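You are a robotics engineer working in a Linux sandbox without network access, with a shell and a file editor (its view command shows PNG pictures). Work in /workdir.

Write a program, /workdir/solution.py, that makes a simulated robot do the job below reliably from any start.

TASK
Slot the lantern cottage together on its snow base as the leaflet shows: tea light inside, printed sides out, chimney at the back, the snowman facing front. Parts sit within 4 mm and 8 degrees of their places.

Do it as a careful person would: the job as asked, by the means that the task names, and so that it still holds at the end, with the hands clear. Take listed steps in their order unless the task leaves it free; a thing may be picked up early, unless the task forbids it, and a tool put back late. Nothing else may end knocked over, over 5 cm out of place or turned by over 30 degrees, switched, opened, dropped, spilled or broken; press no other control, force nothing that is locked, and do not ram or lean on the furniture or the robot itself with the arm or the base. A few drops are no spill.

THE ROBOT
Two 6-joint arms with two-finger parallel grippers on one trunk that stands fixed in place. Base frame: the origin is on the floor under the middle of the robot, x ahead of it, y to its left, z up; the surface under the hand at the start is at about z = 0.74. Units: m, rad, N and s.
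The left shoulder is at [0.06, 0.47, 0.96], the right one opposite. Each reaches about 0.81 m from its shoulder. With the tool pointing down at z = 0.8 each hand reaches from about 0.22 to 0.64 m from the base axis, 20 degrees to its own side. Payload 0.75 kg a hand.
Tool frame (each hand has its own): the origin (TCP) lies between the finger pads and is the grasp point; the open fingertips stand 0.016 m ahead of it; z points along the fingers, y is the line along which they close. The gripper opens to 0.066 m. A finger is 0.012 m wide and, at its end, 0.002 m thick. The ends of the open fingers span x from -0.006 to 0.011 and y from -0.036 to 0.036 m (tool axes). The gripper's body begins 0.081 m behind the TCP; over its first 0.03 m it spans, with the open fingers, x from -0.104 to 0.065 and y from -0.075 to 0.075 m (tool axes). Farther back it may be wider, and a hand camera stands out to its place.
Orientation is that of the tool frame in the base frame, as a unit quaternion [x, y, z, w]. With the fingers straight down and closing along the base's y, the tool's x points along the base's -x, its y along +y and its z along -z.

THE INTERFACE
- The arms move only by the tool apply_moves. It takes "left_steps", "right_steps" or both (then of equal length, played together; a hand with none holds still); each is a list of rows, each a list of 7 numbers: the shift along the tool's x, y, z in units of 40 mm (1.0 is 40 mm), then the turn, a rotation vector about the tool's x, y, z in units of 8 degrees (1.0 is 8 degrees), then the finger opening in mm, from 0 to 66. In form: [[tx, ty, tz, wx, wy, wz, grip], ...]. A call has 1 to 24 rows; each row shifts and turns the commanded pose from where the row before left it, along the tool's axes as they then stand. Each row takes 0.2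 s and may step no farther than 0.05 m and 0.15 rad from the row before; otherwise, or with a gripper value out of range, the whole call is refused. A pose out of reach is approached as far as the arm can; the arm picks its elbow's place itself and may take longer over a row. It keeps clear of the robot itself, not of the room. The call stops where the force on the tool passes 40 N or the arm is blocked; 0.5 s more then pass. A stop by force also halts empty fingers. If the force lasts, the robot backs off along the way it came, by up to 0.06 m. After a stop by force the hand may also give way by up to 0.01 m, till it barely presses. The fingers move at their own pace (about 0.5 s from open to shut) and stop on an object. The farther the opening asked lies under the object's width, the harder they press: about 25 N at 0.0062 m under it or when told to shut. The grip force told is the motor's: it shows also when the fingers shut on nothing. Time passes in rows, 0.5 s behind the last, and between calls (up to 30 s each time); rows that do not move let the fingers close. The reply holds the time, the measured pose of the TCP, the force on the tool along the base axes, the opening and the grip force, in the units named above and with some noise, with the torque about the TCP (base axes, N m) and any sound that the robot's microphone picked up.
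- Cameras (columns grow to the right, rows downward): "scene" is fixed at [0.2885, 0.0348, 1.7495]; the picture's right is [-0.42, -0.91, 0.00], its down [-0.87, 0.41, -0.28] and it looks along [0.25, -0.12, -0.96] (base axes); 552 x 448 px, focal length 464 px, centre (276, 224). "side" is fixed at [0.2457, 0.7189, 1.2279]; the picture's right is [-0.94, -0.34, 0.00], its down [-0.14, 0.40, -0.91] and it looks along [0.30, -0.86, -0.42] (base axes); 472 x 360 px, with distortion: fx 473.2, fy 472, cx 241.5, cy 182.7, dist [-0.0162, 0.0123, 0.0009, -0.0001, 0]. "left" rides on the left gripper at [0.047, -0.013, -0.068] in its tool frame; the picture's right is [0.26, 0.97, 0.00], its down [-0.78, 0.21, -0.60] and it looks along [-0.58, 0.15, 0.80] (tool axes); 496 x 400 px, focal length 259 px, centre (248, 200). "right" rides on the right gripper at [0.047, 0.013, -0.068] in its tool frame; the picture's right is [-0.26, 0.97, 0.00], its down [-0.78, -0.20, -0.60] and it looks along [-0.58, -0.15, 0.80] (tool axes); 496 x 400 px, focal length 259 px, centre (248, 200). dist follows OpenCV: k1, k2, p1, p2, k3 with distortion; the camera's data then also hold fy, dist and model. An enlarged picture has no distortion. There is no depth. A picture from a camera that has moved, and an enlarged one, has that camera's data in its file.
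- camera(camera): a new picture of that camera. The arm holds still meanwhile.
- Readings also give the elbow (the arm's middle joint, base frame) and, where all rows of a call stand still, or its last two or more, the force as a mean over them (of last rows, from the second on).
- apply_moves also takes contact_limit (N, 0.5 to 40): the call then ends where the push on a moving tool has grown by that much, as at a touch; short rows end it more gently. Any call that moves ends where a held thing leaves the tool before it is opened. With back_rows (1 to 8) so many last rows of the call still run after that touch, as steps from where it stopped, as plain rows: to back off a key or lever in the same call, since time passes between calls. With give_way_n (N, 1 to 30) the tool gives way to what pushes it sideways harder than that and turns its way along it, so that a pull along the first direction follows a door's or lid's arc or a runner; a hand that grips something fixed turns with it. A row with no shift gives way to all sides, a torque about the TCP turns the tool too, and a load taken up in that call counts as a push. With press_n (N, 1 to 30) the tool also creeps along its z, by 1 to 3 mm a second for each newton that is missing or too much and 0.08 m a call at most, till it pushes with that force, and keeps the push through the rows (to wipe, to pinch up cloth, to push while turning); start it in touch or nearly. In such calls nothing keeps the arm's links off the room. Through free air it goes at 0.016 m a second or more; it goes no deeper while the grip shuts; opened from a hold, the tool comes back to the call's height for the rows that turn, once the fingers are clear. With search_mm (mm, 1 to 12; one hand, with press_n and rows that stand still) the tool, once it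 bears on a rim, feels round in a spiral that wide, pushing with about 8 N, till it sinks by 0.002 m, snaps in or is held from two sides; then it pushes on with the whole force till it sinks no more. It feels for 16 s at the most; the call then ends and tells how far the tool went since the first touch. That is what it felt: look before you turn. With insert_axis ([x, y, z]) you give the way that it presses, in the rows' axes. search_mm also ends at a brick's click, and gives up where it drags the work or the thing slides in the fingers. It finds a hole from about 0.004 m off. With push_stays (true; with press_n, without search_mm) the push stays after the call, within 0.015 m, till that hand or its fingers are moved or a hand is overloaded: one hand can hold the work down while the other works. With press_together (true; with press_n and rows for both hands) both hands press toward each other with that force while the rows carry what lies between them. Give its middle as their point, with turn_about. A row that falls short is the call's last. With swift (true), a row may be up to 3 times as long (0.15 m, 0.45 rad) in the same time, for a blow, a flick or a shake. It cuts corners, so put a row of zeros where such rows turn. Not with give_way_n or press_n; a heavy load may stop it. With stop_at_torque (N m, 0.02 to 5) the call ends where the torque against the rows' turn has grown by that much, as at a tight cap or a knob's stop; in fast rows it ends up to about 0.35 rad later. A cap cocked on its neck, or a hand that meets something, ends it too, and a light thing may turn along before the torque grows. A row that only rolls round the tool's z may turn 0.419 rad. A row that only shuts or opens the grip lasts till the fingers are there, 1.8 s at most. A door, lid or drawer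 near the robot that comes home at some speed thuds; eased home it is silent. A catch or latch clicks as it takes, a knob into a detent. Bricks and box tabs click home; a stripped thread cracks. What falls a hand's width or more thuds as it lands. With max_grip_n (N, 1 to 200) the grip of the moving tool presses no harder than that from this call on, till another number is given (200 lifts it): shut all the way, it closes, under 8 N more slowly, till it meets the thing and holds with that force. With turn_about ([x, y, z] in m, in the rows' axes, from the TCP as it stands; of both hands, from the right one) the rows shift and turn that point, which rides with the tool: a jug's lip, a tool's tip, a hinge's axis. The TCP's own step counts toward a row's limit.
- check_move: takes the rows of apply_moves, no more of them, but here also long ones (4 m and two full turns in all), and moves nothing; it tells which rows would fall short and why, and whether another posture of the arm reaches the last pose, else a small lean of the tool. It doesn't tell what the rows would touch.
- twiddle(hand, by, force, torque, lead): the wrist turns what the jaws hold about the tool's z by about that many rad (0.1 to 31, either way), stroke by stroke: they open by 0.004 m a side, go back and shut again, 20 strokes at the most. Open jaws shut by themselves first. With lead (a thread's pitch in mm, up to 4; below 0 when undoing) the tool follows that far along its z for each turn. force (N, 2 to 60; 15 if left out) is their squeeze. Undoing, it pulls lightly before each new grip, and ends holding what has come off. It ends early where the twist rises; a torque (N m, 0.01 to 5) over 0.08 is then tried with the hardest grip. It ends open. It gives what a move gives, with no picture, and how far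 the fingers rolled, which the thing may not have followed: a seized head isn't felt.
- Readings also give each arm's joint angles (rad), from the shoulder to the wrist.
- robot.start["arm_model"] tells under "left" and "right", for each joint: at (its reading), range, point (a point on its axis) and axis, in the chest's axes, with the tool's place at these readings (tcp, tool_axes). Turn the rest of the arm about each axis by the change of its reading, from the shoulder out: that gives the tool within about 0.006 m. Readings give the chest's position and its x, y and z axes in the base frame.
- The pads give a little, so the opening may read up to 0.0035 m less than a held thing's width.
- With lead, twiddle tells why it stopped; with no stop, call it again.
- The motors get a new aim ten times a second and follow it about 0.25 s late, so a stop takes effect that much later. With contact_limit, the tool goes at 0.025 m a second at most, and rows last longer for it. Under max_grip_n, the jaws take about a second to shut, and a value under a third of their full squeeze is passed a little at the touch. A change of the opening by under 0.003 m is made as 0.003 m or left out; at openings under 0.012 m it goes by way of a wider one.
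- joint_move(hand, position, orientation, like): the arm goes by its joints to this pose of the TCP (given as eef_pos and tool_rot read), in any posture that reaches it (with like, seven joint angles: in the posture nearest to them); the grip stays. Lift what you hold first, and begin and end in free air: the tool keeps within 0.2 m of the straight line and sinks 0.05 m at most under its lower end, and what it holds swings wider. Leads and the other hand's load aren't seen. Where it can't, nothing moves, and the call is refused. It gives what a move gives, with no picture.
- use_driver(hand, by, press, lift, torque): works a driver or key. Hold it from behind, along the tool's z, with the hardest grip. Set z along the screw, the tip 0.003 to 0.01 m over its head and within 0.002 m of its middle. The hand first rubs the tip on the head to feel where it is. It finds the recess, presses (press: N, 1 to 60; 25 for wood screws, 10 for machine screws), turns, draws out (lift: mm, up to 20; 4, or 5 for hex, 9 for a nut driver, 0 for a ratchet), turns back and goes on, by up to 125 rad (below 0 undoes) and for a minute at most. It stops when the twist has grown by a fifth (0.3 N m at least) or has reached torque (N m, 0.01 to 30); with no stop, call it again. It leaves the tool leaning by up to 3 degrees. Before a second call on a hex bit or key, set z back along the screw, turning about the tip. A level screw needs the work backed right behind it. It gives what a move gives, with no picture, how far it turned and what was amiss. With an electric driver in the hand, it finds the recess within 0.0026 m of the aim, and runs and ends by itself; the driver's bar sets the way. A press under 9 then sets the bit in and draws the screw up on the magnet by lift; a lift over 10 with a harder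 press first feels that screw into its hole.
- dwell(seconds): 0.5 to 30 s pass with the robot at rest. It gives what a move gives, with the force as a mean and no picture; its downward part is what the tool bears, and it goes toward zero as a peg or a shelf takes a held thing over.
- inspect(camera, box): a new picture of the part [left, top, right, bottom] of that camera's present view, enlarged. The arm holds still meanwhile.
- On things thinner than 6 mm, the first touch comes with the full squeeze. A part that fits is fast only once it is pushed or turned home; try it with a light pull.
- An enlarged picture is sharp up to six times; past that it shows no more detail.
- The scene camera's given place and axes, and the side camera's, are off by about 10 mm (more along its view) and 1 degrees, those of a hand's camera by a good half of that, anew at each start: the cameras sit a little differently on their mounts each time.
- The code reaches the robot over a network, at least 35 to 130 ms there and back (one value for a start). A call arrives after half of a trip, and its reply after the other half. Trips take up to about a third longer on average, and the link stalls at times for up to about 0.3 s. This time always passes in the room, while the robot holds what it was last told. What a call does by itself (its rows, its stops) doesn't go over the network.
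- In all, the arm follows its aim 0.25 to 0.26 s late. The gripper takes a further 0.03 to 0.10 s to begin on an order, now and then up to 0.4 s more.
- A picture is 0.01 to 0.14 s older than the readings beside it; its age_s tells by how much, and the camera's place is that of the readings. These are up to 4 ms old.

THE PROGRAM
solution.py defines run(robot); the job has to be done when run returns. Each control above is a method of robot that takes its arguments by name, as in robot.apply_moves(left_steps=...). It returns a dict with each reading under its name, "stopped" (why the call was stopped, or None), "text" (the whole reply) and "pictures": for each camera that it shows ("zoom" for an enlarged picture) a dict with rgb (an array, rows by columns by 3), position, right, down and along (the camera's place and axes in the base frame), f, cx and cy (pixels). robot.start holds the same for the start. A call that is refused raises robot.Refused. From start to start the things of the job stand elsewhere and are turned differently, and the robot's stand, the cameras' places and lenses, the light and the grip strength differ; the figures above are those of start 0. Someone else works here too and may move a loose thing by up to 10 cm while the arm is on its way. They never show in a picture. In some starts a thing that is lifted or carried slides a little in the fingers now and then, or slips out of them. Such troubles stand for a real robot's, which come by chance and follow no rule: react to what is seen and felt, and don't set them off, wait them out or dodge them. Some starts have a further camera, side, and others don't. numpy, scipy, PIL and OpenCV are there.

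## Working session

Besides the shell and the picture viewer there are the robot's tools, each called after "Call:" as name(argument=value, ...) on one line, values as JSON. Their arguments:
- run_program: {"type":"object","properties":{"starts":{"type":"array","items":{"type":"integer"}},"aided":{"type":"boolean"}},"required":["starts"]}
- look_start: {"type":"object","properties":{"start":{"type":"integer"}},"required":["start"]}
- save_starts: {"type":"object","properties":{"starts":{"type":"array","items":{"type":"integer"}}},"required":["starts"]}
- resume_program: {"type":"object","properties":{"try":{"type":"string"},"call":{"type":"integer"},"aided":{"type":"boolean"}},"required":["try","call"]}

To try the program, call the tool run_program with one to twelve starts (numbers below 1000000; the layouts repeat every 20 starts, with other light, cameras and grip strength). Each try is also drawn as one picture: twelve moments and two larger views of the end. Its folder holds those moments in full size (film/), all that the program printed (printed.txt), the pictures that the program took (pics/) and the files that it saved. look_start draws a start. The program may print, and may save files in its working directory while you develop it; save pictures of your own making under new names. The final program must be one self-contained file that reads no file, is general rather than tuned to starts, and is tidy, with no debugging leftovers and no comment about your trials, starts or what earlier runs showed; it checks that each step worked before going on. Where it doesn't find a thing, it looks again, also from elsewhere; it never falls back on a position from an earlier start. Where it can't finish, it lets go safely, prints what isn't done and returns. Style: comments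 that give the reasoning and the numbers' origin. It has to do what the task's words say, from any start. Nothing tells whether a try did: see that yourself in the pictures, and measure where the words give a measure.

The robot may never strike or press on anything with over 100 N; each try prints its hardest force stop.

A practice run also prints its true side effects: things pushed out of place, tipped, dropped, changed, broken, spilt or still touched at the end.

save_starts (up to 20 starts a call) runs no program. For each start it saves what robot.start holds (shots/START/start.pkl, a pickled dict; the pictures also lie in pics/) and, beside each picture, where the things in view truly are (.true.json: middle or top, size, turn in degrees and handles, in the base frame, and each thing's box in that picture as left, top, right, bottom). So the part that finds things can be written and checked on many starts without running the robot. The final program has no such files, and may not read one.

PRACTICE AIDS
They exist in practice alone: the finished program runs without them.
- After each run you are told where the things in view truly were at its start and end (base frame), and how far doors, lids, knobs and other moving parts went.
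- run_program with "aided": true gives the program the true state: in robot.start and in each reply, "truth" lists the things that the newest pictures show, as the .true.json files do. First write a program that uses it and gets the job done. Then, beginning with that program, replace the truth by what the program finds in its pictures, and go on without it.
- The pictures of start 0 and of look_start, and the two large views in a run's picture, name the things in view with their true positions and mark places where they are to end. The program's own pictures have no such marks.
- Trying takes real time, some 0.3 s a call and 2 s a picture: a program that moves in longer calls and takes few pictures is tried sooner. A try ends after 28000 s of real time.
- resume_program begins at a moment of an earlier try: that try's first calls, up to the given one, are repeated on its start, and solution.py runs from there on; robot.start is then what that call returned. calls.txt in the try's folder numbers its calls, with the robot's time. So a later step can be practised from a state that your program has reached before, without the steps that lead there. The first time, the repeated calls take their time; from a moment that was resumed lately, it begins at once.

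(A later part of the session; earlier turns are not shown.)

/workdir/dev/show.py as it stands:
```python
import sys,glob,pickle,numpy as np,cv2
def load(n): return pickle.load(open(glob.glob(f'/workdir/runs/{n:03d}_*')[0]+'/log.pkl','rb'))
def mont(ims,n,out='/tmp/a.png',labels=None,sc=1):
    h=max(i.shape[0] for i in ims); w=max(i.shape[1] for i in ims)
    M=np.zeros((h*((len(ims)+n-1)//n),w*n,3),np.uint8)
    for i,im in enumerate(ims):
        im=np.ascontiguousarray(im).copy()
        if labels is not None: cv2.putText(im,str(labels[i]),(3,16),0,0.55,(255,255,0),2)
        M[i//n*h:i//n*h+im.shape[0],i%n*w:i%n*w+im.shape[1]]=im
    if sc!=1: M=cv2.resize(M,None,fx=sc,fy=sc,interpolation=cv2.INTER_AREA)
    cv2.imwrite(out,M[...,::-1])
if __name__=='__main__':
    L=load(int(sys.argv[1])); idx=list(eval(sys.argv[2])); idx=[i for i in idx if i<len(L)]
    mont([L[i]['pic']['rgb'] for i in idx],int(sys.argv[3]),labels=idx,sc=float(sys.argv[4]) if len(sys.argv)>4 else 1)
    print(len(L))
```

Call:
run_program(starts=[2,11,18,16,17,7])

```text
start 2: the program ran to its end; ended at 17 s after 20 calls; force stops 0; side effects: none; picture: runs/021_start2/film.png
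truly, at the start (base frame, m): back gable middle [0.55, 0.195, 0.807], turned -90.0 degrees; door gable middle [0.55, 0.09, 0.807], turned -90.0 degrees; side wall middle [0.47, 0.195, 0.788], turned -90.0 degrees; side wall middle [0.47, 0.1, 0.788], turned -90.0 degrees; tall fir foot middle [0.55, -0.275, 0.786], turned -90.0 degrees; tall fir top middle [0.55, -0.37, 0.801], turned -90.0 degrees; short fir foot middle [0.47, -0.275, 0.78], turned -90.0 degrees; short fir top middle [0.47, -0.37, 0.791], turned -90.0 degrees; picket fence middle [0.38, -0.28, 0.774], turned -90.0 degrees; snowman middle [0.38, -0.37, 0.783], turned -90.0 degrees; battery tea light middle [0.365, 0.075, 0.767], turned 90.0 degrees; snowy roof middle [0.37, 0.18, 0.78], turned -90.0 degrees; chimney middle [0.29, -0.15, 0.754], turned 92.0 degrees; snow base middle [0.47, -0.09, 0.759], turned -90.0 degrees; blue project board middle [0.45, -0.09, 0.751], turned -90.0 degrees
truly, at the end (base frame, m): back gable middle [0.55, 0.195, 0.807], turned -90.0 degrees; door gable middle [0.55, 0.09, 0.807], turned -90.0 degrees; side wall middle [0.47, 0.195, 0.788], turned -90.0 degrees; side wall middle [0.47, 0.1, 0.788], turned -90.0 degrees; tall fir foot middle [0.55, -0.275, 0.786], turned -90.0 degrees; tall fir top middle [0.55, -0.37, 0.801], turned -90.0 degrees; short fir foot middle [0.47, -0.275, 0.78], turned -90.0 degrees; short fir top middle [0.47, -0.37, 0.791], turned -90.0 degrees; picket fence middle [0.38, -0.28, 0.774], turned -90.0 degrees; snowman middle [0.38, -0.37, 0.783], turned -90.0 degrees; battery tea light middle [0.365, 0.075, 0.767], turned 90.0 degrees; snowy roof middle [0.37, 0.18, 0.78], turned -90.0 degrees; chimney middle [0.29, -0.15,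 0.754], turned 92.0 degrees; blue project board middle [0.45, -0.09, 0.751], turned -90.0 degrees; snow base middle [0.47, -0.09, 0.759], turned -90.0 degrees
[460. -95. 750.   0.   0.   0.]
  travel c1 l to [-167.  170.  250.] err [ 1.4  0.6  3.2 -0.3 -0.1  0.3]
  set_grip c2 l 66 -> 66.0
  set_grip c4 l 36 -> 36.0
  set_grip c6 l 12 -> 12.0
  set_grip c8 l 66 -> 66.0
  calibrate c8 True (0.0425531914893617, 4) [ 50.9 -11.5 -80.7 -30.7 -23.   71.9]
  #0 c9 l z1.0 ok 0.80/194 dh [ 15.9 -12.8   0.    0.9  -2.5  -0.3]
board [474.2 -89.9 751.9   0.    0.2  -1. ]
  travel c10 r to [-167. -170.  250.] err [ 0.8 -1.2  3.1  0.3 -0.6 -0. ]
  set_grip c11 r 66 -> 66.0
  set_grip c13 r 36 -> 36.0
  set_grip c15 r 12 -> 12.0
  set_grip c17 r 66 -> 66.0
  calibrate c17 True (0.03508771929824561, 4) [ 46.1  12.1 -68.1 -25.1 -33.4 100.2]
  #1 c18 r z1.0 ok 0.77/273 dh [ 2.8  5.1 -2.2 -0.8 -0.7  0. ]
board [476.3 -90.  751.7  -0.    0.2  -0.6]
  #2 c19 r z2.5 FAIL 0.61/150 dh [0. 0. 0. 0. 0. 0.]
  #3 c20 r z2.5 ok 0.63/156 dh [-0.3 -0.3 -0.2 -0.   0.1 -0.1]
real 62 cpu 3 calls 20 pics 4 {'apply_moves': 37, 'camera': 7, 'inspect': 13} sim 16.2
.
.
.
.
.
.
.
.
.
.
.
.
.
.
.
.
.
.
.
.
.
.
.
.
.

start 11: the program ran to its end; ended at 18 s after 20 calls; force stops 0; side effects: none; picture: runs/021_start11/film.png
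truly, at the start (base frame, m): back gable middle [0.55, 0.245, 0.807], turned -90.0 degrees; door gable middle [0.55, 0.14, 0.807], turned -90.0 degrees; side wall middle [0.47, 0.245, 0.788], turned -90.0 degrees; side wall middle [0.47, 0.15, 0.788], turned -90.0 degrees; tall fir foot middle [0.55, -0.225, 0.786], turned -90.0 degrees; tall fir top middle [0.55, -0.32, 0.801], turned -90.0 degrees; short fir foot middle [0.47, -0.225, 0.78], turned -90.0 degrees; short fir top middle [0.47, -0.32, 0.791], turned -90.0 degrees; picket fence middle [0.38, -0.23, 0.774], turned -90.0 degrees; snowman middle [0.38, -0.32, 0.783], turned -90.0 degrees; battery tea light middle [0.365, 0.125, 0.767], turned 90.0 degrees; snowy roof middle [0.37, 0.23, 0.78], turned -90.0 degrees; chimney middle [0.336, -0.148, 0.758], turned -176.0 degrees; snow base middle [0.47, -0.04, 0.759], turned -90.0 degrees; blue project board middle [0.45, -0.04, 0.751], turned -90.0 degrees
truly, at the end (base frame, m): back gable middle [0.55, 0.245, 0.807], turned -90.0 degrees; door gable middle [0.55, 0.14, 0.807], turned -90.0 degrees; side wall middle [0.47, 0.245, 0.788], turned -90.0 degrees; side wall middle [0.47, 0.15, 0.788], turned -90.0 degrees; tall fir foot middle [0.55, -0.225, 0.786], turned -90.0 degrees; tall fir top middle [0.55, -0.32, 0.801], turned -90.0 degrees; short fir foot middle [0.47, -0.225, 0.78], turned -90.0 degrees; short fir top middle [0.47, -0.32, 0.791], turned -90.0 degrees; picket fence middle [0.38, -0.23, 0.774], turned -90.0 degrees; snowman middle [0.38, -0.32, 0.783], turned -90.0 degrees; battery tea light middle [0.365, 0.125, 0.767], turned 90.0 degrees; snowy roof middle [0.37, 0.23, 0.78], turned -90.0 degrees; chimney middle [0.336,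 -0.148, 0.758], turned -176.0 degrees; snow base middle [0.47, -0.04, 0.759], turned -90.0 degrees; blue project board middle [0.45, -0.04, 0.751], turned -90.0 degrees
[465. -35. 750.   0.   0.   3.]
  travel c1 l to [-167.  170.  250.] err [ 0.1  0.6  4.1 -0.5 -0.2 -0. ]
  set_grip c2 l 66 -> 66.0
  set_grip c4 l 36 -> 36.0
  set_grip c6 l 12 -> 12.0
  set_grip c8 l 66 -> 65.5
  calibrate c8 True (0.034782608695652174, 4) [ 42.1  -7.5 -64.9 -31.2 -23.2  72.2]
  #0 c9 l z1.0 ok 0.81/213 dh [ 19.1 -11.1   1.3   0.9  -2.5  -4. ]
board [480.8 -32.7 752.5   0.    0.2   0.6]
  travel c10 r to [-167. -170.  250.] err [-0.3 -0.2  3.5  0.5 -0.3  0.2]
  set_grip c11 r 66 -> 66.0
  set_grip c13 r 36 -> 36.0
  set_grip c15 r 12 -> 12.0
  set_grip c17 r 66 -> 66.0
  calibrate c17 True (0.03361344537815126, 4) [ 41.   18.2 -58.7 -25.1 -33.1 101.4]
  #1 c18 r z1.0 ok 0.89/327 dh [-9.9  4.4 -2.5  0.5  0.2 -3.3]
board [474.7 -38.4 751.3   0.1   0.1  -0.6]
  #2 c19 r z2.5 FAIL 0.59/142 dh [0. 0. 0. 0. 0. 0.]
  #3 c20 r z2.5 FAIL 0.59/144 dh [0. 0. 0. 0. 0. 0.]
Traceback (most recent call last):
  File "solution.py", line 1359, in run
    try: _run(Counted(robot))
         ~~~~^^^^^^^^^^^^^^^^
  File "solution.py", line 1302, in run
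    scene.look(rig.right,None,np.array([-140,-70,0]),2.5)
    ~~~~~~~~~~^^^^^^^^^^^^^^^^^^^^^^^^^^^^^^^^^^^^^^^^^^^
  File "solution.py", line 1058, in look
    raise Trouble("the board isn't seen where it should be")
<run_path>.Trouble: the board isn't seen where it should be
Traceback (most recent call last):
  File "solution.py", line 1359, in run
    try: _run(Counted(robot))
         ~~~~^^^^^^^^^^^^^^^^
  File "solution.py", line 1302, in run
    scene.look(rig.right,None,np.array([-140,-70,0]),2.5)
    ~~~~~~~~~~^^^^^^^^^^^^^^^^^^^^^^^^^^^^^^^^^^^^^^^^^^^
  File "solution.py", line 1058, in look
    raise Trouble("the board isn't seen where it should be")
<run_path>.Trouble: the board isn't seen where it should be

real 65 cpu 4 calls 20 pics 4 {'apply_moves': 39, 'camera': 6, 'inspect': 13} sim 16.8
.
.
.
.
.
.
.
.
.
.
.
.
.
.
.
.
.
.
.
.
.
.
.
.
.

start 18: the program ran to its end; ended at 17 s after 19 calls; force stops 0; side effects: none; picture: runs/021_start18/film.png
truly, at the start (base frame, m): back gable middle [0.6, 0.245, 0.807], turned -90.0 degrees; door gable middle [0.6, 0.14, 0.807], turned -90.0 degrees; side wall middle [0.52, 0.245, 0.788], turned -90.0 degrees; side wall middle [0.52, 0.15, 0.788], turned -90.0 degrees; tall fir foot middle [0.6, -0.225, 0.786], turned -90.0 degrees; tall fir top middle [0.6, -0.32, 0.801], turned -90.0 degrees; short fir foot middle [0.52, -0.225, 0.78], turned -90.0 degrees; short fir top middle [0.52, -0.32, 0.791], turned -90.0 degrees; picket fence middle [0.43, -0.23, 0.774], turned -90.0 degrees; snowman middle [0.43, -0.32, 0.783], turned -90.0 degrees; battery tea light middle [0.409, 0.131, 0.767], turned -119.0 degrees; snowy roof middle [0.42, 0.23, 0.78], turned -90.0 degrees; chimney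 middle [0.348, -0.126, 0.752], turned -14.0 degrees; blue project board middle [0.5, -0.04, 0.751], turned -90.0 degrees; snow base middle [0.52, -0.04, 0.759], turned -90.0 degrees
truly, at the end (base frame, m): back gable middle [0.6, 0.245, 0.807], turned -90.0 degrees; door gable middle [0.6, 0.14, 0.807], turned -90.0 degrees; side wall middle [0.52, 0.245, 0.788], turned -90.0 degrees; side wall middle [0.52, 0.15, 0.788], turned -90.0 degrees; tall fir foot middle [0.6, -0.225, 0.786], turned -90.0 degrees; tall fir top middle [0.6, -0.32, 0.801], turned -90.0 degrees; short fir foot middle [0.52, -0.225, 0.78], turned -90.0 degrees; short fir top middle [0.52, -0.32, 0.791], turned -90.0 degrees; picket fence middle [0.43, -0.23, 0.774], turned -90.0 degrees; snowman middle [0.43, -0.32, 0.783], turned -90.0 degrees; battery tea light middle [0.409, 0.131, 0.767], turned -119.0 degrees; snowy roof middle [0.42, 0.23, 0.78], turned -90.0 degrees; chimney middle [0.348, -0.126, 0.752], turned -14.0 degrees; blue project board middle [0.5, -0.04, 0.751], turned -90.0 degrees; snow base middle [0.52, -0.04, 0.759], turned -90.0 degrees
[520. -25. 750.   0.   0.   0.]
  travel c1 l to [-167.  170.  250.] err [ 0.6 -0.1  3.4 -0.3 -0.2  0.1]
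  set_grip c2 l 66 -> 66.0
  set_grip c4 l 36 -> 35.9
  set_grip c6 l 12 -> 12.0
  set_grip c8 l 66 -> 65.8
  calibrate c8 True (0.037383177570093455, 4) [ 50.7  -9.9 -69.5 -31.  -24.   72.1]
  #0 c9 l z1.0 ok 0.83/202 dh [ 3.9 18.  -0.4  0.1  1.2  3.2]
board [524.1 -37.3 749.3   0.1  -0.    1.6]
  travel c10 r to [-167. -170.  250.] err [-0.8 -0.   2.1  0.3  0.2 -0.2]
  set_grip c11 r 66 -> 66.0
  set_grip c13 r 36 -> 35.9
  set_grip c15 r 12 -> 12.0
  set_grip c17 r 66 -> 66.0
  calibrate c17 True (0.03669724770642202, 4) [ 48.5  17.6 -73.4 -25.2 -33.8 101.6]
  #1 c18 r z1.0 ok 0.78/276 dh [-5.2 -0.9  1.7  0.3 -1.8  1.7]
board [524.  -37.  750.5   0.    0.    2. ]
  #2 c19 r z2.5 ok 0.66/181 dh [-0.2 -0.  -0.2 -0.   0.1 -0. ]
real 50 cpu 3 calls 19 pics 3 {'apply_moves': 30, 'camera': 7, 'inspect': 9} sim 16.0
.
.
.
.
.
.
.
.
.
.
.
.
.
.
.
.
.
.
.
.
.
.
.
.
.

start 16: the program ran to its end; ended at 17 s after 20 calls; force stops 0; side effects: none; picture: runs/021_start16/film.png
truly, at the start (base frame, m): back gable middle [0.55, 0.195, 0.807], turned -90.0 degrees; door gable middle [0.55, 0.09, 0.807], turned -90.0 degrees; side wall middle [0.47, 0.195, 0.788], turned -90.0 degrees; side wall middle [0.47, 0.1, 0.788], turned -90.0 degrees; tall fir foot middle [0.55, -0.275, 0.786], turned -90.0 degrees; tall fir top middle [0.55, -0.37, 0.801], turned -90.0 degrees; short fir foot middle [0.47, -0.275, 0.78], turned -90.0 degrees; short fir top middle [0.47, -0.37, 0.791], turned -90.0 degrees; picket fence middle [0.38, -0.28, 0.774], turned -90.0 degrees; snowman middle [0.38, -0.37, 0.783], turned -90.0 degrees; battery tea light middle [0.365, 0.075, 0.767], turned 90.0 degrees; snowy roof middle [0.317, -0.034, 0.78], turned 73.0 degrees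; chimney middle [0.345, -0.16, 0.768], turned -90.0 degrees; snow base middle [0.47, -0.09, 0.759], turned -90.0 degrees; blue project board middle [0.45, -0.09, 0.751], turned -90.0 degrees
truly, at the end (base frame, m): back gable middle [0.55, 0.195, 0.807], turned -90.0 degrees; door gable middle [0.55, 0.09, 0.807], turned -90.0 degrees; side wall middle [0.47, 0.195, 0.788], turned -90.0 degrees; side wall middle [0.47, 0.1, 0.788], turned -90.0 degrees; tall fir foot middle [0.55, -0.275, 0.786], turned -90.0 degrees; tall fir top middle [0.55, -0.37, 0.801], turned -90.0 degrees; short fir foot middle [0.47, -0.275, 0.78], turned -90.0 degrees; short fir top middle [0.47, -0.37, 0.791], turned -90.0 degrees; picket fence middle [0.38, -0.28, 0.774], turned -90.0 degrees; snowman middle [0.38, -0.37, 0.783], turned -90.0 degrees; battery tea light middle [0.365, 0.075, 0.767], turned 90.0 degrees; snowy roof middle [0.317, -0.034, 0.78], turned 73.0 degrees; chimney middle [0.345, -0.16, 0.768], turned -90.0 degrees; blue project board middle [0.45, -0.09, 0.751], turned -90.0 degrees; snow base middle [0.47, -0.09, 0.759], turned -90.0 degrees
[470. -90. 750.   0.   0.   0.]
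  travel c1 l to [-167.  170.  250.] err [ 0.9  0.3  3.4 -0.2 -0.2  0.1]
  set_grip c2 l 66 -> 65.9
  set_grip c4 l 36 -> 36.0
  set_grip c6 l 12 -> 12.0
  set_grip c8 l 66 -> 65.9
  calibrate c8 True (0.038461538461538464, 4) [ 45.4 -14.7 -71.6 -31.5 -23.5  72.7]
  #0 c9 l z1.0 ok 0.73/184 dh [ 3.1 -2.9 -0.4 -0.2 -1.7  1.5]
board [475.2 -87.6 750.5  -0.    0.1   0.2]
  travel c10 r to [-167. -170.  250.] err [-1.3 -0.7  3.3  0.3 -0.3 -0.4]
  set_grip c11 r 66 -> 65.9
  set_grip c13 r 36 -> 36.0
  set_grip c15 r 12 -> 12.0
  set_grip c17 r 66 -> 65.5
  calibrate c17 True (0.03278688524590164, 4) [ 48.2  14.  -65.3 -25.4 -33.5 101. ]
  #1 c18 r z1.0 ok 0.81/289 dh [ 1.5  6.3 -2.6 -3.1  1.1  3.1]
board [475.3 -87.1 750.6  -0.1   0.    0.5]
  #2 c19 r z2.5 FAIL 0.56/156 dh [0. 0. 0. 0. 0. 0.]
  #3 c20 r z2.5 FAIL 0.56/156 dh [0. 0. 0. 0. 0. 0.]
Traceback (most recent call last):
  File "solution.py", line 1359, in run
    try: _run(Counted(robot))
         ~~~~^^^^^^^^^^^^^^^^
  File "solution.py", line 1302, in run
    scene.look(rig.right,None,np.array([-140,-70,0]),2.5)
    ~~~~~~~~~~^^^^^^^^^^^^^^^^^^^^^^^^^^^^^^^^^^^^^^^^^^^
  File "solution.py", line 1058, in look
    raise Trouble("the board isn't seen where it should be")
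<run_path>.Trouble: the board isn't seen where it should be
Traceback (most recent call last):
  File "solution.py", line 1359, in run
    try: _run(Counted(robot))
         ~~~~^^^^^^^^^^^^^^^^
  File "solution.py", line 1302, in run
    scene.look(rig.right,None,np.array([-140,-70,0]),2.5)
    ~~~~~~~~~~^^^^^^^^^^^^^^^^^^^^^^^^^^^^^^^^^^^^^^^^^^^
  File "solution.py", line 1058, in look
    raise Trouble("the board isn't seen where it should be")
<run_path>.Trouble: the board isn't seen where it should be

real 51 cpu 4 calls 20 pics 4 {'apply_moves': 30, 'camera': 6, 'inspect': 11} sim 16.0
.
.
.
.
.
.
.
.
.
.
.
.
.
.
.
.
.
.
.
.
.
.
.
.
.

start 17: the program ran to its end; ended at 26 s after 21 calls; force stops 0; side effects: none; picture: runs/021_start17/film.png
truly, at the start (base frame, m): back gable middle [0.65, 0.245, 0.807], turned -90.0 degrees; door gable middle [0.65, 0.14, 0.807], turned -90.0 degrees; side wall middle [0.57, 0.245, 0.788], turned -90.0 degrees; side wall middle [0.57, 0.15, 0.788], turned -90.0 degrees; tall fir foot middle [0.65, -0.225, 0.786], turned -90.0 degrees; tall fir top middle [0.65, -0.32, 0.801], turned -90.0 degrees; short fir foot middle [0.57, -0.225, 0.78], turned -90.0 degrees; short fir top middle [0.57, -0.32, 0.791], turned -90.0 degrees; picket fence middle [0.48, -0.23, 0.774], turned -90.0 degrees; snowman middle [0.48, -0.32, 0.783], turned -90.0 degrees; battery tea light middle [0.465, 0.125, 0.767], turned 90.0 degrees; snowy roof middle [0.417, 0.224, 0.775], turned -4.0 degrees; chimney middle [0.445, -0.11, 0.768], turned -90.0 degrees; folded red t-shirt middle [0.545, 0.655, 0.771], turned -89.0 degrees; folded red t-shirt middle [0.555, 0.659, 0.75], turned -91.0 degrees; blue project board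 middle [0.55, -0.04, 0.751], turned -90.0 degrees
truly, at the end (base frame, m): back gable middle [0.65, 0.245, 0.807], turned -90.0 degrees; door gable middle [0.65, 0.14, 0.807], turned -90.0 degrees; side wall middle [0.57, 0.245, 0.788], turned -90.0 degrees; side wall middle [0.57, 0.15, 0.788], turned -90.0 degrees; tall fir foot middle [0.65, -0.225, 0.786], turned -90.0 degrees; tall fir top middle [0.65, -0.32, 0.801], turned -90.0 degrees; short fir foot middle [0.57, -0.225, 0.78], turned -90.0 degrees; short fir top middle [0.57, -0.32, 0.791], turned -90.0 degrees; picket fence middle [0.48, -0.23, 0.774], turned -90.0 degrees; snowman middle [0.48, -0.32, 0.783], turned -90.0 degrees; battery tea light middle [0.465, 0.125, 0.767], turned 90.0 degrees; snowy roof middle [0.417, 0.224, 0.775], turned -4.0 degrees; chimney middle [0.445, -0.11, 0.768], turned -90.0 degrees; blue project board middle [0.55, -0.04, 0.751], turned -90.0 degrees; snow base middle [0.57, -0.04, 0.759], turned -90.0 degrees
[565. -30. 750.   0.   0.   0.]
  travel c2 l to [-167.  170.  250.] err [-0.9  2.6 -7.5  1.2  0.5  0.2]
  set_grip c3 l 66 -> 66.0
  set_grip c5 l 36 -> 36.0
  set_grip c7 l 12 -> 12.0
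  set_grip c9 l 66 -> 66.0
  calibrate c9 True (0.0380952380952381, 4) [ 52.2  -8.8 -72.9 -30.7 -23.1  72.4]
  #0 c10 l z1.0 ok 0.81/187 dh [ 9.4  9.7  0.3  0.1  0.4 -0.9]
board [572.2 -38.7 750.    0.    0.   -0.3]
  travel c11 r to [-167. -170.  250.] err [ 0.  -0.2  1.7  0.   0.1  0. ]
  set_grip c12 r 66 -> 66.0
  set_grip c14 r 36 -> 36.0
  set_grip c16 r 12 -> 12.0
  set_grip c18 r 66 -> 65.6
  calibrate c18 False (0.0, 0) [ 39.9   9.7 -54.1 -26.3 -33.5  99.7]
  #1 c19 r z1.0 ok 0.80/310 dh [  1.5   5.7 -10.4  -0.4  -0.8  -0.8]
board [573.  -39.8 747.2   0.1   0.   -0.2]
  #2 c20 r z2.5 FAIL 0.46/118 dh [0. 0. 0. 0. 0. 0.]
  #3 c21 r z2.5 FAIL 0.46/118 dh [0. 0. 0. 0. 0. 0.]
Traceback (most recent call last):
  File "solution.py", line 1359, in run
    try: _run(Counted(robot))
         ~~~~^^^^^^^^^^^^^^^^
  File "solution.py", line 1302, in run
    scene.look(rig.right,None,np.array([-140,-70,0]),2.5)
    ~~~~~~~~~~^^^^^^^^^^^^^^^^^^^^^^^^^^^^^^^^^^^^^^^^^^^
  File "solution.py", line 1058, in look
    raise Trouble("the board isn't seen where it should be")
<run_path>.Trouble: the board isn't seen where it should be
Traceback (most recent call last):
  File "solution.py", line 1359, in run
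    try: _run(Counted(robot))
         ~~~~^^^^^^^^^^^^^^^^
  File "solution.py", line 1302, in run
    scene.look(rig.right,None,np.array([-140,-70,0]),2.5)
    ~~~~~~~~~~^^^^^^^^^^^^^^^^^^^^^^^^^^^^^^^^^^^^^^^^^^^
  File "solution.py", line 1058, in look
    raise Trouble("the board isn't seen where it should be")
<run_path>.Trouble: the board isn't seen where it should be

real 80 cpu 4 calls 21 pics 4 {'apply_moves': 54, 'camera': 9, 'inspect': 11} sim 24.4
.
.
.
.
.
.
.
.
.
.
.
.
.
.
.
.
.
.
.
.
.
.
.
.
.

start 7: the program ran to its end; ended at 16 s after 20 calls; force stops 0; side effects: none; picture: runs/021_start7/film.png
truly, at the start (base frame, m): back gable middle [0.6, 0.145, 0.807], turned -90.0 degrees; door gable middle [0.6, 0.04, 0.807], turned -90.0 degrees; side wall middle [0.52, 0.145, 0.788], turned -90.0 degrees; side wall middle [0.52, 0.05, 0.788], turned -90.0 degrees; tall fir foot middle [0.6, -0.325, 0.786], turned -90.0 degrees; tall fir top middle [0.6, -0.42, 0.801], turned -90.0 degrees; short fir foot middle [0.52, -0.325, 0.78], turned -90.0 degrees; short fir top middle [0.52, -0.42, 0.791], turned -90.0 degrees; picket fence middle [0.43, -0.33, 0.774], turned -90.0 degrees; snowman middle [0.43, -0.42, 0.783], turned -90.0 degrees; battery tea light middle [0.415, 0.025, 0.767], turned 90.0 degrees; snowy roof middle [0.353, 0.12, 0.775], turned 2.0 degrees; chimney middle [0.395, -0.21, 0.768], turned -90.0 degrees; blue project board middle [0.5, -0.14, 0.751], turned -90.0 degrees; snow base middle [0.52, -0.14, 0.759], turned -90.0 degrees
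truly, at the end (base frame, m): back gable middle [0.6, 0.145, 0.807], turned -90.0 degrees; door gable middle [0.6, 0.04, 0.807], turned -90.0 degrees; side wall middle [0.52, 0.145, 0.788], turned -90.0 degrees; side wall middle [0.52, 0.05, 0.788], turned -90.0 degrees; tall fir foot middle [0.6, -0.325, 0.786], turned -90.0 degrees; tall fir top middle [0.6, -0.42, 0.801], turned -90.0 degrees; short fir foot middle [0.52, -0.325, 0.78], turned -90.0 degrees; short fir top middle [0.52, -0.42, 0.791], turned -90.0 degrees; picket fence middle [0.43, -0.33, 0.774], turned -90.0 degrees; snowman middle [0.43, -0.42, 0.783], turned -90.0 degrees; battery tea light middle [0.415, 0.025, 0.767], turned 90.0 degrees; snowy roof middle [0.353, 0.12, 0.775], turned 2.0 degrees; chimney middle [0.395, -0.21, 0.768], turned -90.0 degrees; blue project board middle [0.5, -0.14, 0.751], turned -90.0 degrees; snow base middle [0.52, -0.14, 0.759], turned -90.0 degrees
[ 525. -140.  750.    0.    0.    0.]
  travel c1 l to [-167.  170.  250.] err [ 0.1  0.6 -0.5  0.4  0.4  0.1]
  set_grip c2 l 66 -> 66.0
  set_grip c4 l 36 -> 36.0
  set_grip c6 l 12 -> 11.9
  set_grip c8 l 66 -> 66.0
  calibrate c8 True (0.0392156862745098, 4) [ 43.5 -17.2 -64.6 -30.9 -23.5  72.5]
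  #0 c9 l z1.0 ok 0.88/228 dh [-4.8  1.3  1.5 -2.1 -1.1 -2.4]
board [ 522.8 -137.8  749.5   -0.1    0.    -0.9]
  travel c10 r to [-167. -170.  250.] err [-0.2  0.1  2.5  0.1 -0.   0.1]
  set_grip c11 r 66 -> 66.0
  set_grip c13 r 36 -> 36.0
  set_grip c15 r 12 -> 11.9
  set_grip c17 r 66 -> 66.0
  calibrate c17 True (0.03669724770642202, 4) [ 57.5  12.4 -71.6 -25.6 -33.1 101.1]
  #1 c18 r z1.0 ok 0.80/286 dh [ 0.2  3.3  0.4  2.9 -1.7  1.6]
board [ 523.3 -139.8  748.7    0.     0.1    0.1]
  #2 c19 r z2.5 FAIL 0.56/155 dh [0. 0. 0. 0. 0. 0.]
  #3 c20 r z2.5 FAIL 0.56/161 dh [0. 0. 0. 0. 0. 0.]
Traceback (most recent call last):
  File "solution.py", line 1359, in run
    try: _run(Counted(robot))
         ~~~~^^^^^^^^^^^^^^^^
  File "solution.py", line 1302, in run
    scene.look(rig.right,None,np.array([-140,-70,0]),2.5)
    ~~~~~~~~~~^^^^^^^^^^^^^^^^^^^^^^^^^^^^^^^^^^^^^^^^^^^
  File "solution.py", line 1058, in look
    raise Trouble("the board isn't seen where it should be")
<run_path>.Trouble: the board isn't seen where it should be
Traceback (most recent call last):
  File "solution.py", line 1359, in run
    try: _run(Counted(robot))
         ~~~~^^^^^^^^^^^^^^^^
  File "solution.py", line 1302, in run
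    scene.look(rig.right,None,np.array([-140,-70,0]),2.5)
    ~~~~~~~~~~^^^^^^^^^^^^^^^^^^^^^^^^^^^^^^^^^^^^^^^^^^^
  File "solution.py", line 1058, in look
    raise Trouble("the board isn't seen where it should be")
<run_path>.Trouble: the board isn't seen where it should be

real 57 cpu 3 calls 20 pics 4 {'apply_moves': 32, 'camera': 7, 'inspect': 12} sim 14.8
.
.
.
.
.
.
.
.
.
.
.
.
.
.
.
.
.
.
.
.
.
.
.
.
.
```

```bash
cd /workdir; for d in runs/02[1-6]_*; do echo $d; grep -v '^\.$' $d/printed.txt | grep -v set_grip; done
```

```text
runs/021_start11
[465. -35. 750.   0.   0.   3.]
  travel c1 l to [-167.  170.  250.] err [ 0.1  0.6  4.1 -0.5 -0.2 -0. ]
  calibrate c8 True (0.034782608695652174, 4) [ 42.1  -7.5 -64.9 -31.2 -23.2  72.2]
  #0 c9 l z1.0 ok 0.81/213 dh [ 19.1 -11.1   1.3   0.9  -2.5  -4. ]
board [480.8 -32.7 752.5   0.    0.2   0.6]
  travel c10 r to [-167. -170.  250.] err [-0.3 -0.2  3.5  0.5 -0.3  0.2]
  calibrate c17 True (0.03361344537815126, 4) [ 41.   18.2 -58.7 -25.1 -33.1 101.4]
  #1 c18 r z1.0 ok 0.89/327 dh [-9.9  4.4 -2.5  0.5  0.2 -3.3]
board [474.7 -38.4 751.3   0.1   0.1  -0.6]
  #2 c19 r z2.5 FAIL 0.59/142 dh [0. 0. 0. 0. 0. 0.]
  #3 c20 r z2.5 FAIL 0.59/144 dh [0. 0. 0. 0. 0. 0.]
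Traceback (most recent call last):
  File "solution.py", line 1359, in run
    try: _run(Counted(robot))
         ~~~~^^^^^^^^^^^^^^^^
  File "solution.py", line 1302, in run
    scene.look(rig.right,None,np.array([-140,-70,0]),2.5)
    ~~~~~~~~~~^^^^^^^^^^^^^^^^^^^^^^^^^^^^^^^^^^^^^^^^^^^
  File "solution.py", line 1058, in look
    raise Trouble("the board isn't seen where it should be")
<run_path>.Trouble: the board isn't seen where it should be
Traceback (most recent call last):
  File "solution.py", line 1359, in run
    try: _run(Counted(robot))
         ~~~~^^^^^^^^^^^^^^^^
  File "solution.py", line 1302, in run
    scene.look(rig.right,None,np.array([-140,-70,0]),2.5)
    ~~~~~~~~~~^^^^^^^^^^^^^^^^^^^^^^^^^^^^^^^^^^^^^^^^^^^
  File "solution.py", line 1058, in look
    raise Trouble("the board isn't seen where it should be")
<run_path>.Trouble: the board isn't seen where it should be

real 65 cpu 4 calls 20 pics 4 {'apply_moves': 39, 'camera': 6, 'inspect': 13} sim 16.8

runs/021_start16
[470. -90. 750.   0.   0.   0.]
  travel c1 l to [-167.  170.  250.] err [ 0.9  0.3  3.4 -0.2 -0.2  0.1]
  calibrate c8 True (0.038461538461538464, 4) [ 45.4 -14.7 -71.6 -31.5 -23.5  72.7]
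  #0 c9 l z1.0 ok 0.73/184 dh [ 3.1 -2.9 -0.4 -0.2 -1.7  1.5]
board [475.2 -87.6 750.5  -0.    0.1   0.2]
  travel c10 r to [-167. -170.  250.] err [-1.3 -0.7  3.3  0.3 -0.3 -0.4]
  calibrate c17 True (0.03278688524590164, 4) [ 48.2  14.  -65.3 -25.4 -33.5 101. ]
  #1 c18 r z1.0 ok 0.81/289 dh [ 1.5  6.3 -2.6 -3.1  1.1  3.1]
board [475.3 -87.1 750.6  -0.1   0.    0.5]
  #2 c19 r z2.5 FAIL 0.56/156 dh [0. 0. 0. 0. 0. 0.]
  #3 c20 r z2.5 FAIL 0.56/156 dh [0. 0. 0. 0. 0. 0.]
Traceback (most recent call last):
  File "solution.py", line 1359, in run
    try: _run(Counted(robot))
         ~~~~^^^^^^^^^^^^^^^^
  File "solution.py", line 1302, in run
    scene.look(rig.right,None,np.array([-140,-70,0]),2.5)
    ~~~~~~~~~~^^^^^^^^^^^^^^^^^^^^^^^^^^^^^^^^^^^^^^^^^^^
  File "solution.py", line 1058, in look
    raise Trouble("the board isn't seen where it should be")
<run_path>.Trouble: the board isn't seen where it should be
Traceback (most recent call last):
  File "solution.py", line 1359, in run
    try: _run(Counted(robot))
         ~~~~^^^^^^^^^^^^^^^^
  File "solution.py", line 1302, in run
    scene.look(rig.right,None,np.array([-140,-70,0]),2.5)
    ~~~~~~~~~~^^^^^^^^^^^^^^^^^^^^^^^^^^^^^^^^^^^^^^^^^^^
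  File "solution.py", line 1058, in look
    raise Trouble("the board isn't seen where it should be")
<run_path>.Trouble: the board isn't seen where it should be

real 51 cpu 4 calls 20 pics 4 {'apply_moves': 30, 'camera': 6, 'inspect': 11} sim 16.0

runs/021_start17
[565. -30. 750.   0.   0.   0.]
  travel c2 l to [-167.  170.  250.] err [-0.9  2.6 -7.5  1.2  0.5  0.2]
  calibrate c9 True (0.0380952380952381, 4) [ 52.2  -8.8 -72.9 -30.7 -23.1  72.4]
  #0 c10 l z1.0 ok 0.81/187 dh [ 9.4  9.7  0.3  0.1  0.4 -0.9]
board [572.2 -38.7 750.    0.    0.   -0.3]
  travel c11 r to [-167. -170.  250.] err [ 0.  -0.2  1.7  0.   0.1  0. ]
  calibrate c18 False (0.0, 0) [ 39.9   9.7 -54.1 -26.3 -33.5  99.7]
  #1 c19 r z1.0 ok 0.80/310 dh [  1.5   5.7 -10.4  -0.4  -0.8  -0.8]
board [573.  -39.8 747.2   0.1   0.   -0.2]
  #2 c20 r z2.5 FAIL 0.46/118 dh [0. 0. 0. 0. 0. 0.]
  #3 c21 r z2.5 FAIL 0.46/118 dh [0. 0. 0. 0. 0. 0.]
Traceback (most recent call last):
  File "solution.py", line 1359, in run
    try: _run(Counted(robot))
         ~~~~^^^^^^^^^^^^^^^^
  File "solution.py", line 1302, in run
    scene.look(rig.right,None,np.array([-140,-70,0]),2.5)
    ~~~~~~~~~~^^^^^^^^^^^^^^^^^^^^^^^^^^^^^^^^^^^^^^^^^^^
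  File "solution.py", line 1058, in look
    raise Trouble("the board isn't seen where it should be")
<run_path>.Trouble: the board isn't seen where it should be
Traceback (most recent call last):
  File "solution.py", line 1359, in run
    try: _run(Counted(robot))
         ~~~~^^^^^^^^^^^^^^^^
  File "solution.py", line 1302, in run
    scene.look(rig.right,None,np.array([-140,-70,0]),2.5)
    ~~~~~~~~~~^^^^^^^^^^^^^^^^^^^^^^^^^^^^^^^^^^^^^^^^^^^
  File "solution.py", line 1058, in look
    raise Trouble("the board isn't seen where it should be")
<run_path>.Trouble: the board isn't seen where it should be

real 80 cpu 4 calls 21 pics 4 {'apply_moves': 54, 'camera': 9, 'inspect': 11} sim 24.4

runs/021_start18
[520. -25. 750.   0.   0.   0.]
  travel c1 l to [-167.  170.  250.] err [ 0.6 -0.1  3.4 -0.3 -0.2  0.1]
  calibrate c8 True (0.037383177570093455, 4) [ 50.7  -9.9 -69.5 -31.  -24.   72.1]
  #0 c9 l z1.0 ok 0.83/202 dh [ 3.9 18.  -0.4  0.1  1.2  3.2]
board [524.1 -37.3 749.3   0.1  -0.    1.6]
  travel c10 r to [-167. -170.  250.] err [-0.8 -0.   2.1  0.3  0.2 -0.2]
  calibrate c17 True (0.03669724770642202, 4) [ 48.5  17.6 -73.4 -25.2 -33.8 101.6]
  #1 c18 r z1.0 ok 0.78/276 dh [-5.2 -0.9  1.7  0.3 -1.8  1.7]
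board [524.  -37.  750.5   0.    0.    2. ]
  #2 c19 r z2.5 ok 0.66/181 dh [-0.2 -0.  -0.2 -0.   0.1 -0. ]
real 50 cpu 3 calls 19 pics 3 {'apply_moves': 30, 'camera': 7, 'inspect': 9} sim 16.0

runs/021_start2
[460. -95. 750.   0.   0.   0.]
  travel c1 l to [-167.  170.  250.] err [ 1.4  0.6  3.2 -0.3 -0.1  0.3]
  calibrate c8 True (0.0425531914893617, 4) [ 50.9 -11.5 -80.7 -30.7 -23.   71.9]
  #0 c9 l z1.0 ok 0.80/194 dh [ 15.9 -12.8   0.    0.9  -2.5  -0.3]
board [474.2 -89.9 751.9   0.    0.2  -1. ]
  travel c10 r to [-167. -170.  250.] err [ 0.8 -1.2  3.1  0.3 -0.6 -0. ]
  calibrate c17 True (0.03508771929824561, 4) [ 46.1  12.1 -68.1 -25.1 -33.4 100.2]
  #1 c18 r z1.0 ok 0.77/273 dh [ 2.8  5.1 -2.2 -0.8 -0.7  0. ]
board [476.3 -90.  751.7  -0.    0.2  -0.6]
  #2 c19 r z2.5 FAIL 0.61/150 dh [0. 0. 0. 0. 0. 0.]
  #3 c20 r z2.5 ok 0.63/156 dh [-0.3 -0.3 -0.2 -0.   0.1 -0.1]
real 62 cpu 3 calls 20 pics 4 {'apply_moves': 37, 'camera': 7, 'inspect': 13} sim 16.2

runs/021_start7
[ 525. -140.  750.    0.    0.    0.]
  travel c1 l to [-167.  170.  250.] err [ 0.1  0.6 -0.5  0.4  0.4  0.1]
  calibrate c8 True (0.0392156862745098, 4) [ 43.5 -17.2 -64.6 -30.9 -23.5  72.5]
  #0 c9 l z1.0 ok 0.88/228 dh [-4.8  1.3  1.5 -2.1 -1.1 -2.4]
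board [ 522.8 -137.8  749.5   -0.1    0.    -0.9]
  travel c10 r to [-167. -170.  250.] err [-0.2  0.1  2.5  0.1 -0.   0.1]
  calibrate c17 True (0.03669724770642202, 4) [ 57.5  12.4 -71.6 -25.6 -33.1 101.1]
  #1 c18 r z1.0 ok 0.80/286 dh [ 0.2  3.3  0.4  2.9 -1.7  1.6]
board [ 523.3 -139.8  748.7    0.     0.1    0.1]
  #2 c19 r z2.5 FAIL 0.56/155 dh [0. 0. 0. 0. 0. 0.]
  #3 c20 r z2.5 FAIL 0.56/161 dh [0. 0. 0. 0. 0. 0.]
Traceback (most recent call last):
  File "solution.py", line 1359, in run
    try: _run(Counted(robot))
         ~~~~^^^^^^^^^^^^^^^^
  File "solution.py", line 1302, in run
    scene.look(rig.right,None,np.array([-140,-70,0]),2.5)
    ~~~~~~~~~~^^^^^^^^^^^^^^^^^^^^^^^^^^^^^^^^^^^^^^^^^^^
  File "solution.py", line 1058, in look
    raise Trouble("the board isn't seen where it should be")
<run_path>.Trouble: the board isn't seen where it should be
Traceback (most recent call last):
  File "solution.py", line 1359, in run
    try: _run(Counted(robot))
         ~~~~^^^^^^^^^^^^^^^^
  File "solution.py", line 1302, in run
    scene.look(rig.right,None,np.array([-140,-70,0]),2.5)
    ~~~~~~~~~~^^^^^^^^^^^^^^^^^^^^^^^^^^^^^^^^^^^^^^^^^^^
  File "solution.py", line 1058, in look
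    raise Trouble("the board isn't seen where it should be")
<run_path>.Trouble: the board isn't seen where it should be

real 57 cpu 3 calls 20 pics 4 {'apply_moves': 32, 'camera': 7, 'inspect': 12} sim 14.8
```

```bash
cd /workdir && python3 - <<'E'
import pickle,sys; sys.path.insert(0,'dev')
from show import *
from PIL import Image
ims=[]
for s,i in((2,3),(18,2),(16,2),(17,2),(11,2)):
    L=pickle.load(open(f'runs/021_start{s}/log.pkl','rb')); ims.append(L[i]['overlay'])
ims.append(np.array(Image.open(sorted(glob.glob('runs/021_start17/pics/0*_right.png'))[1]).convert('RGB')))
mont(ims,3)
E
```

```text
(no output)
```

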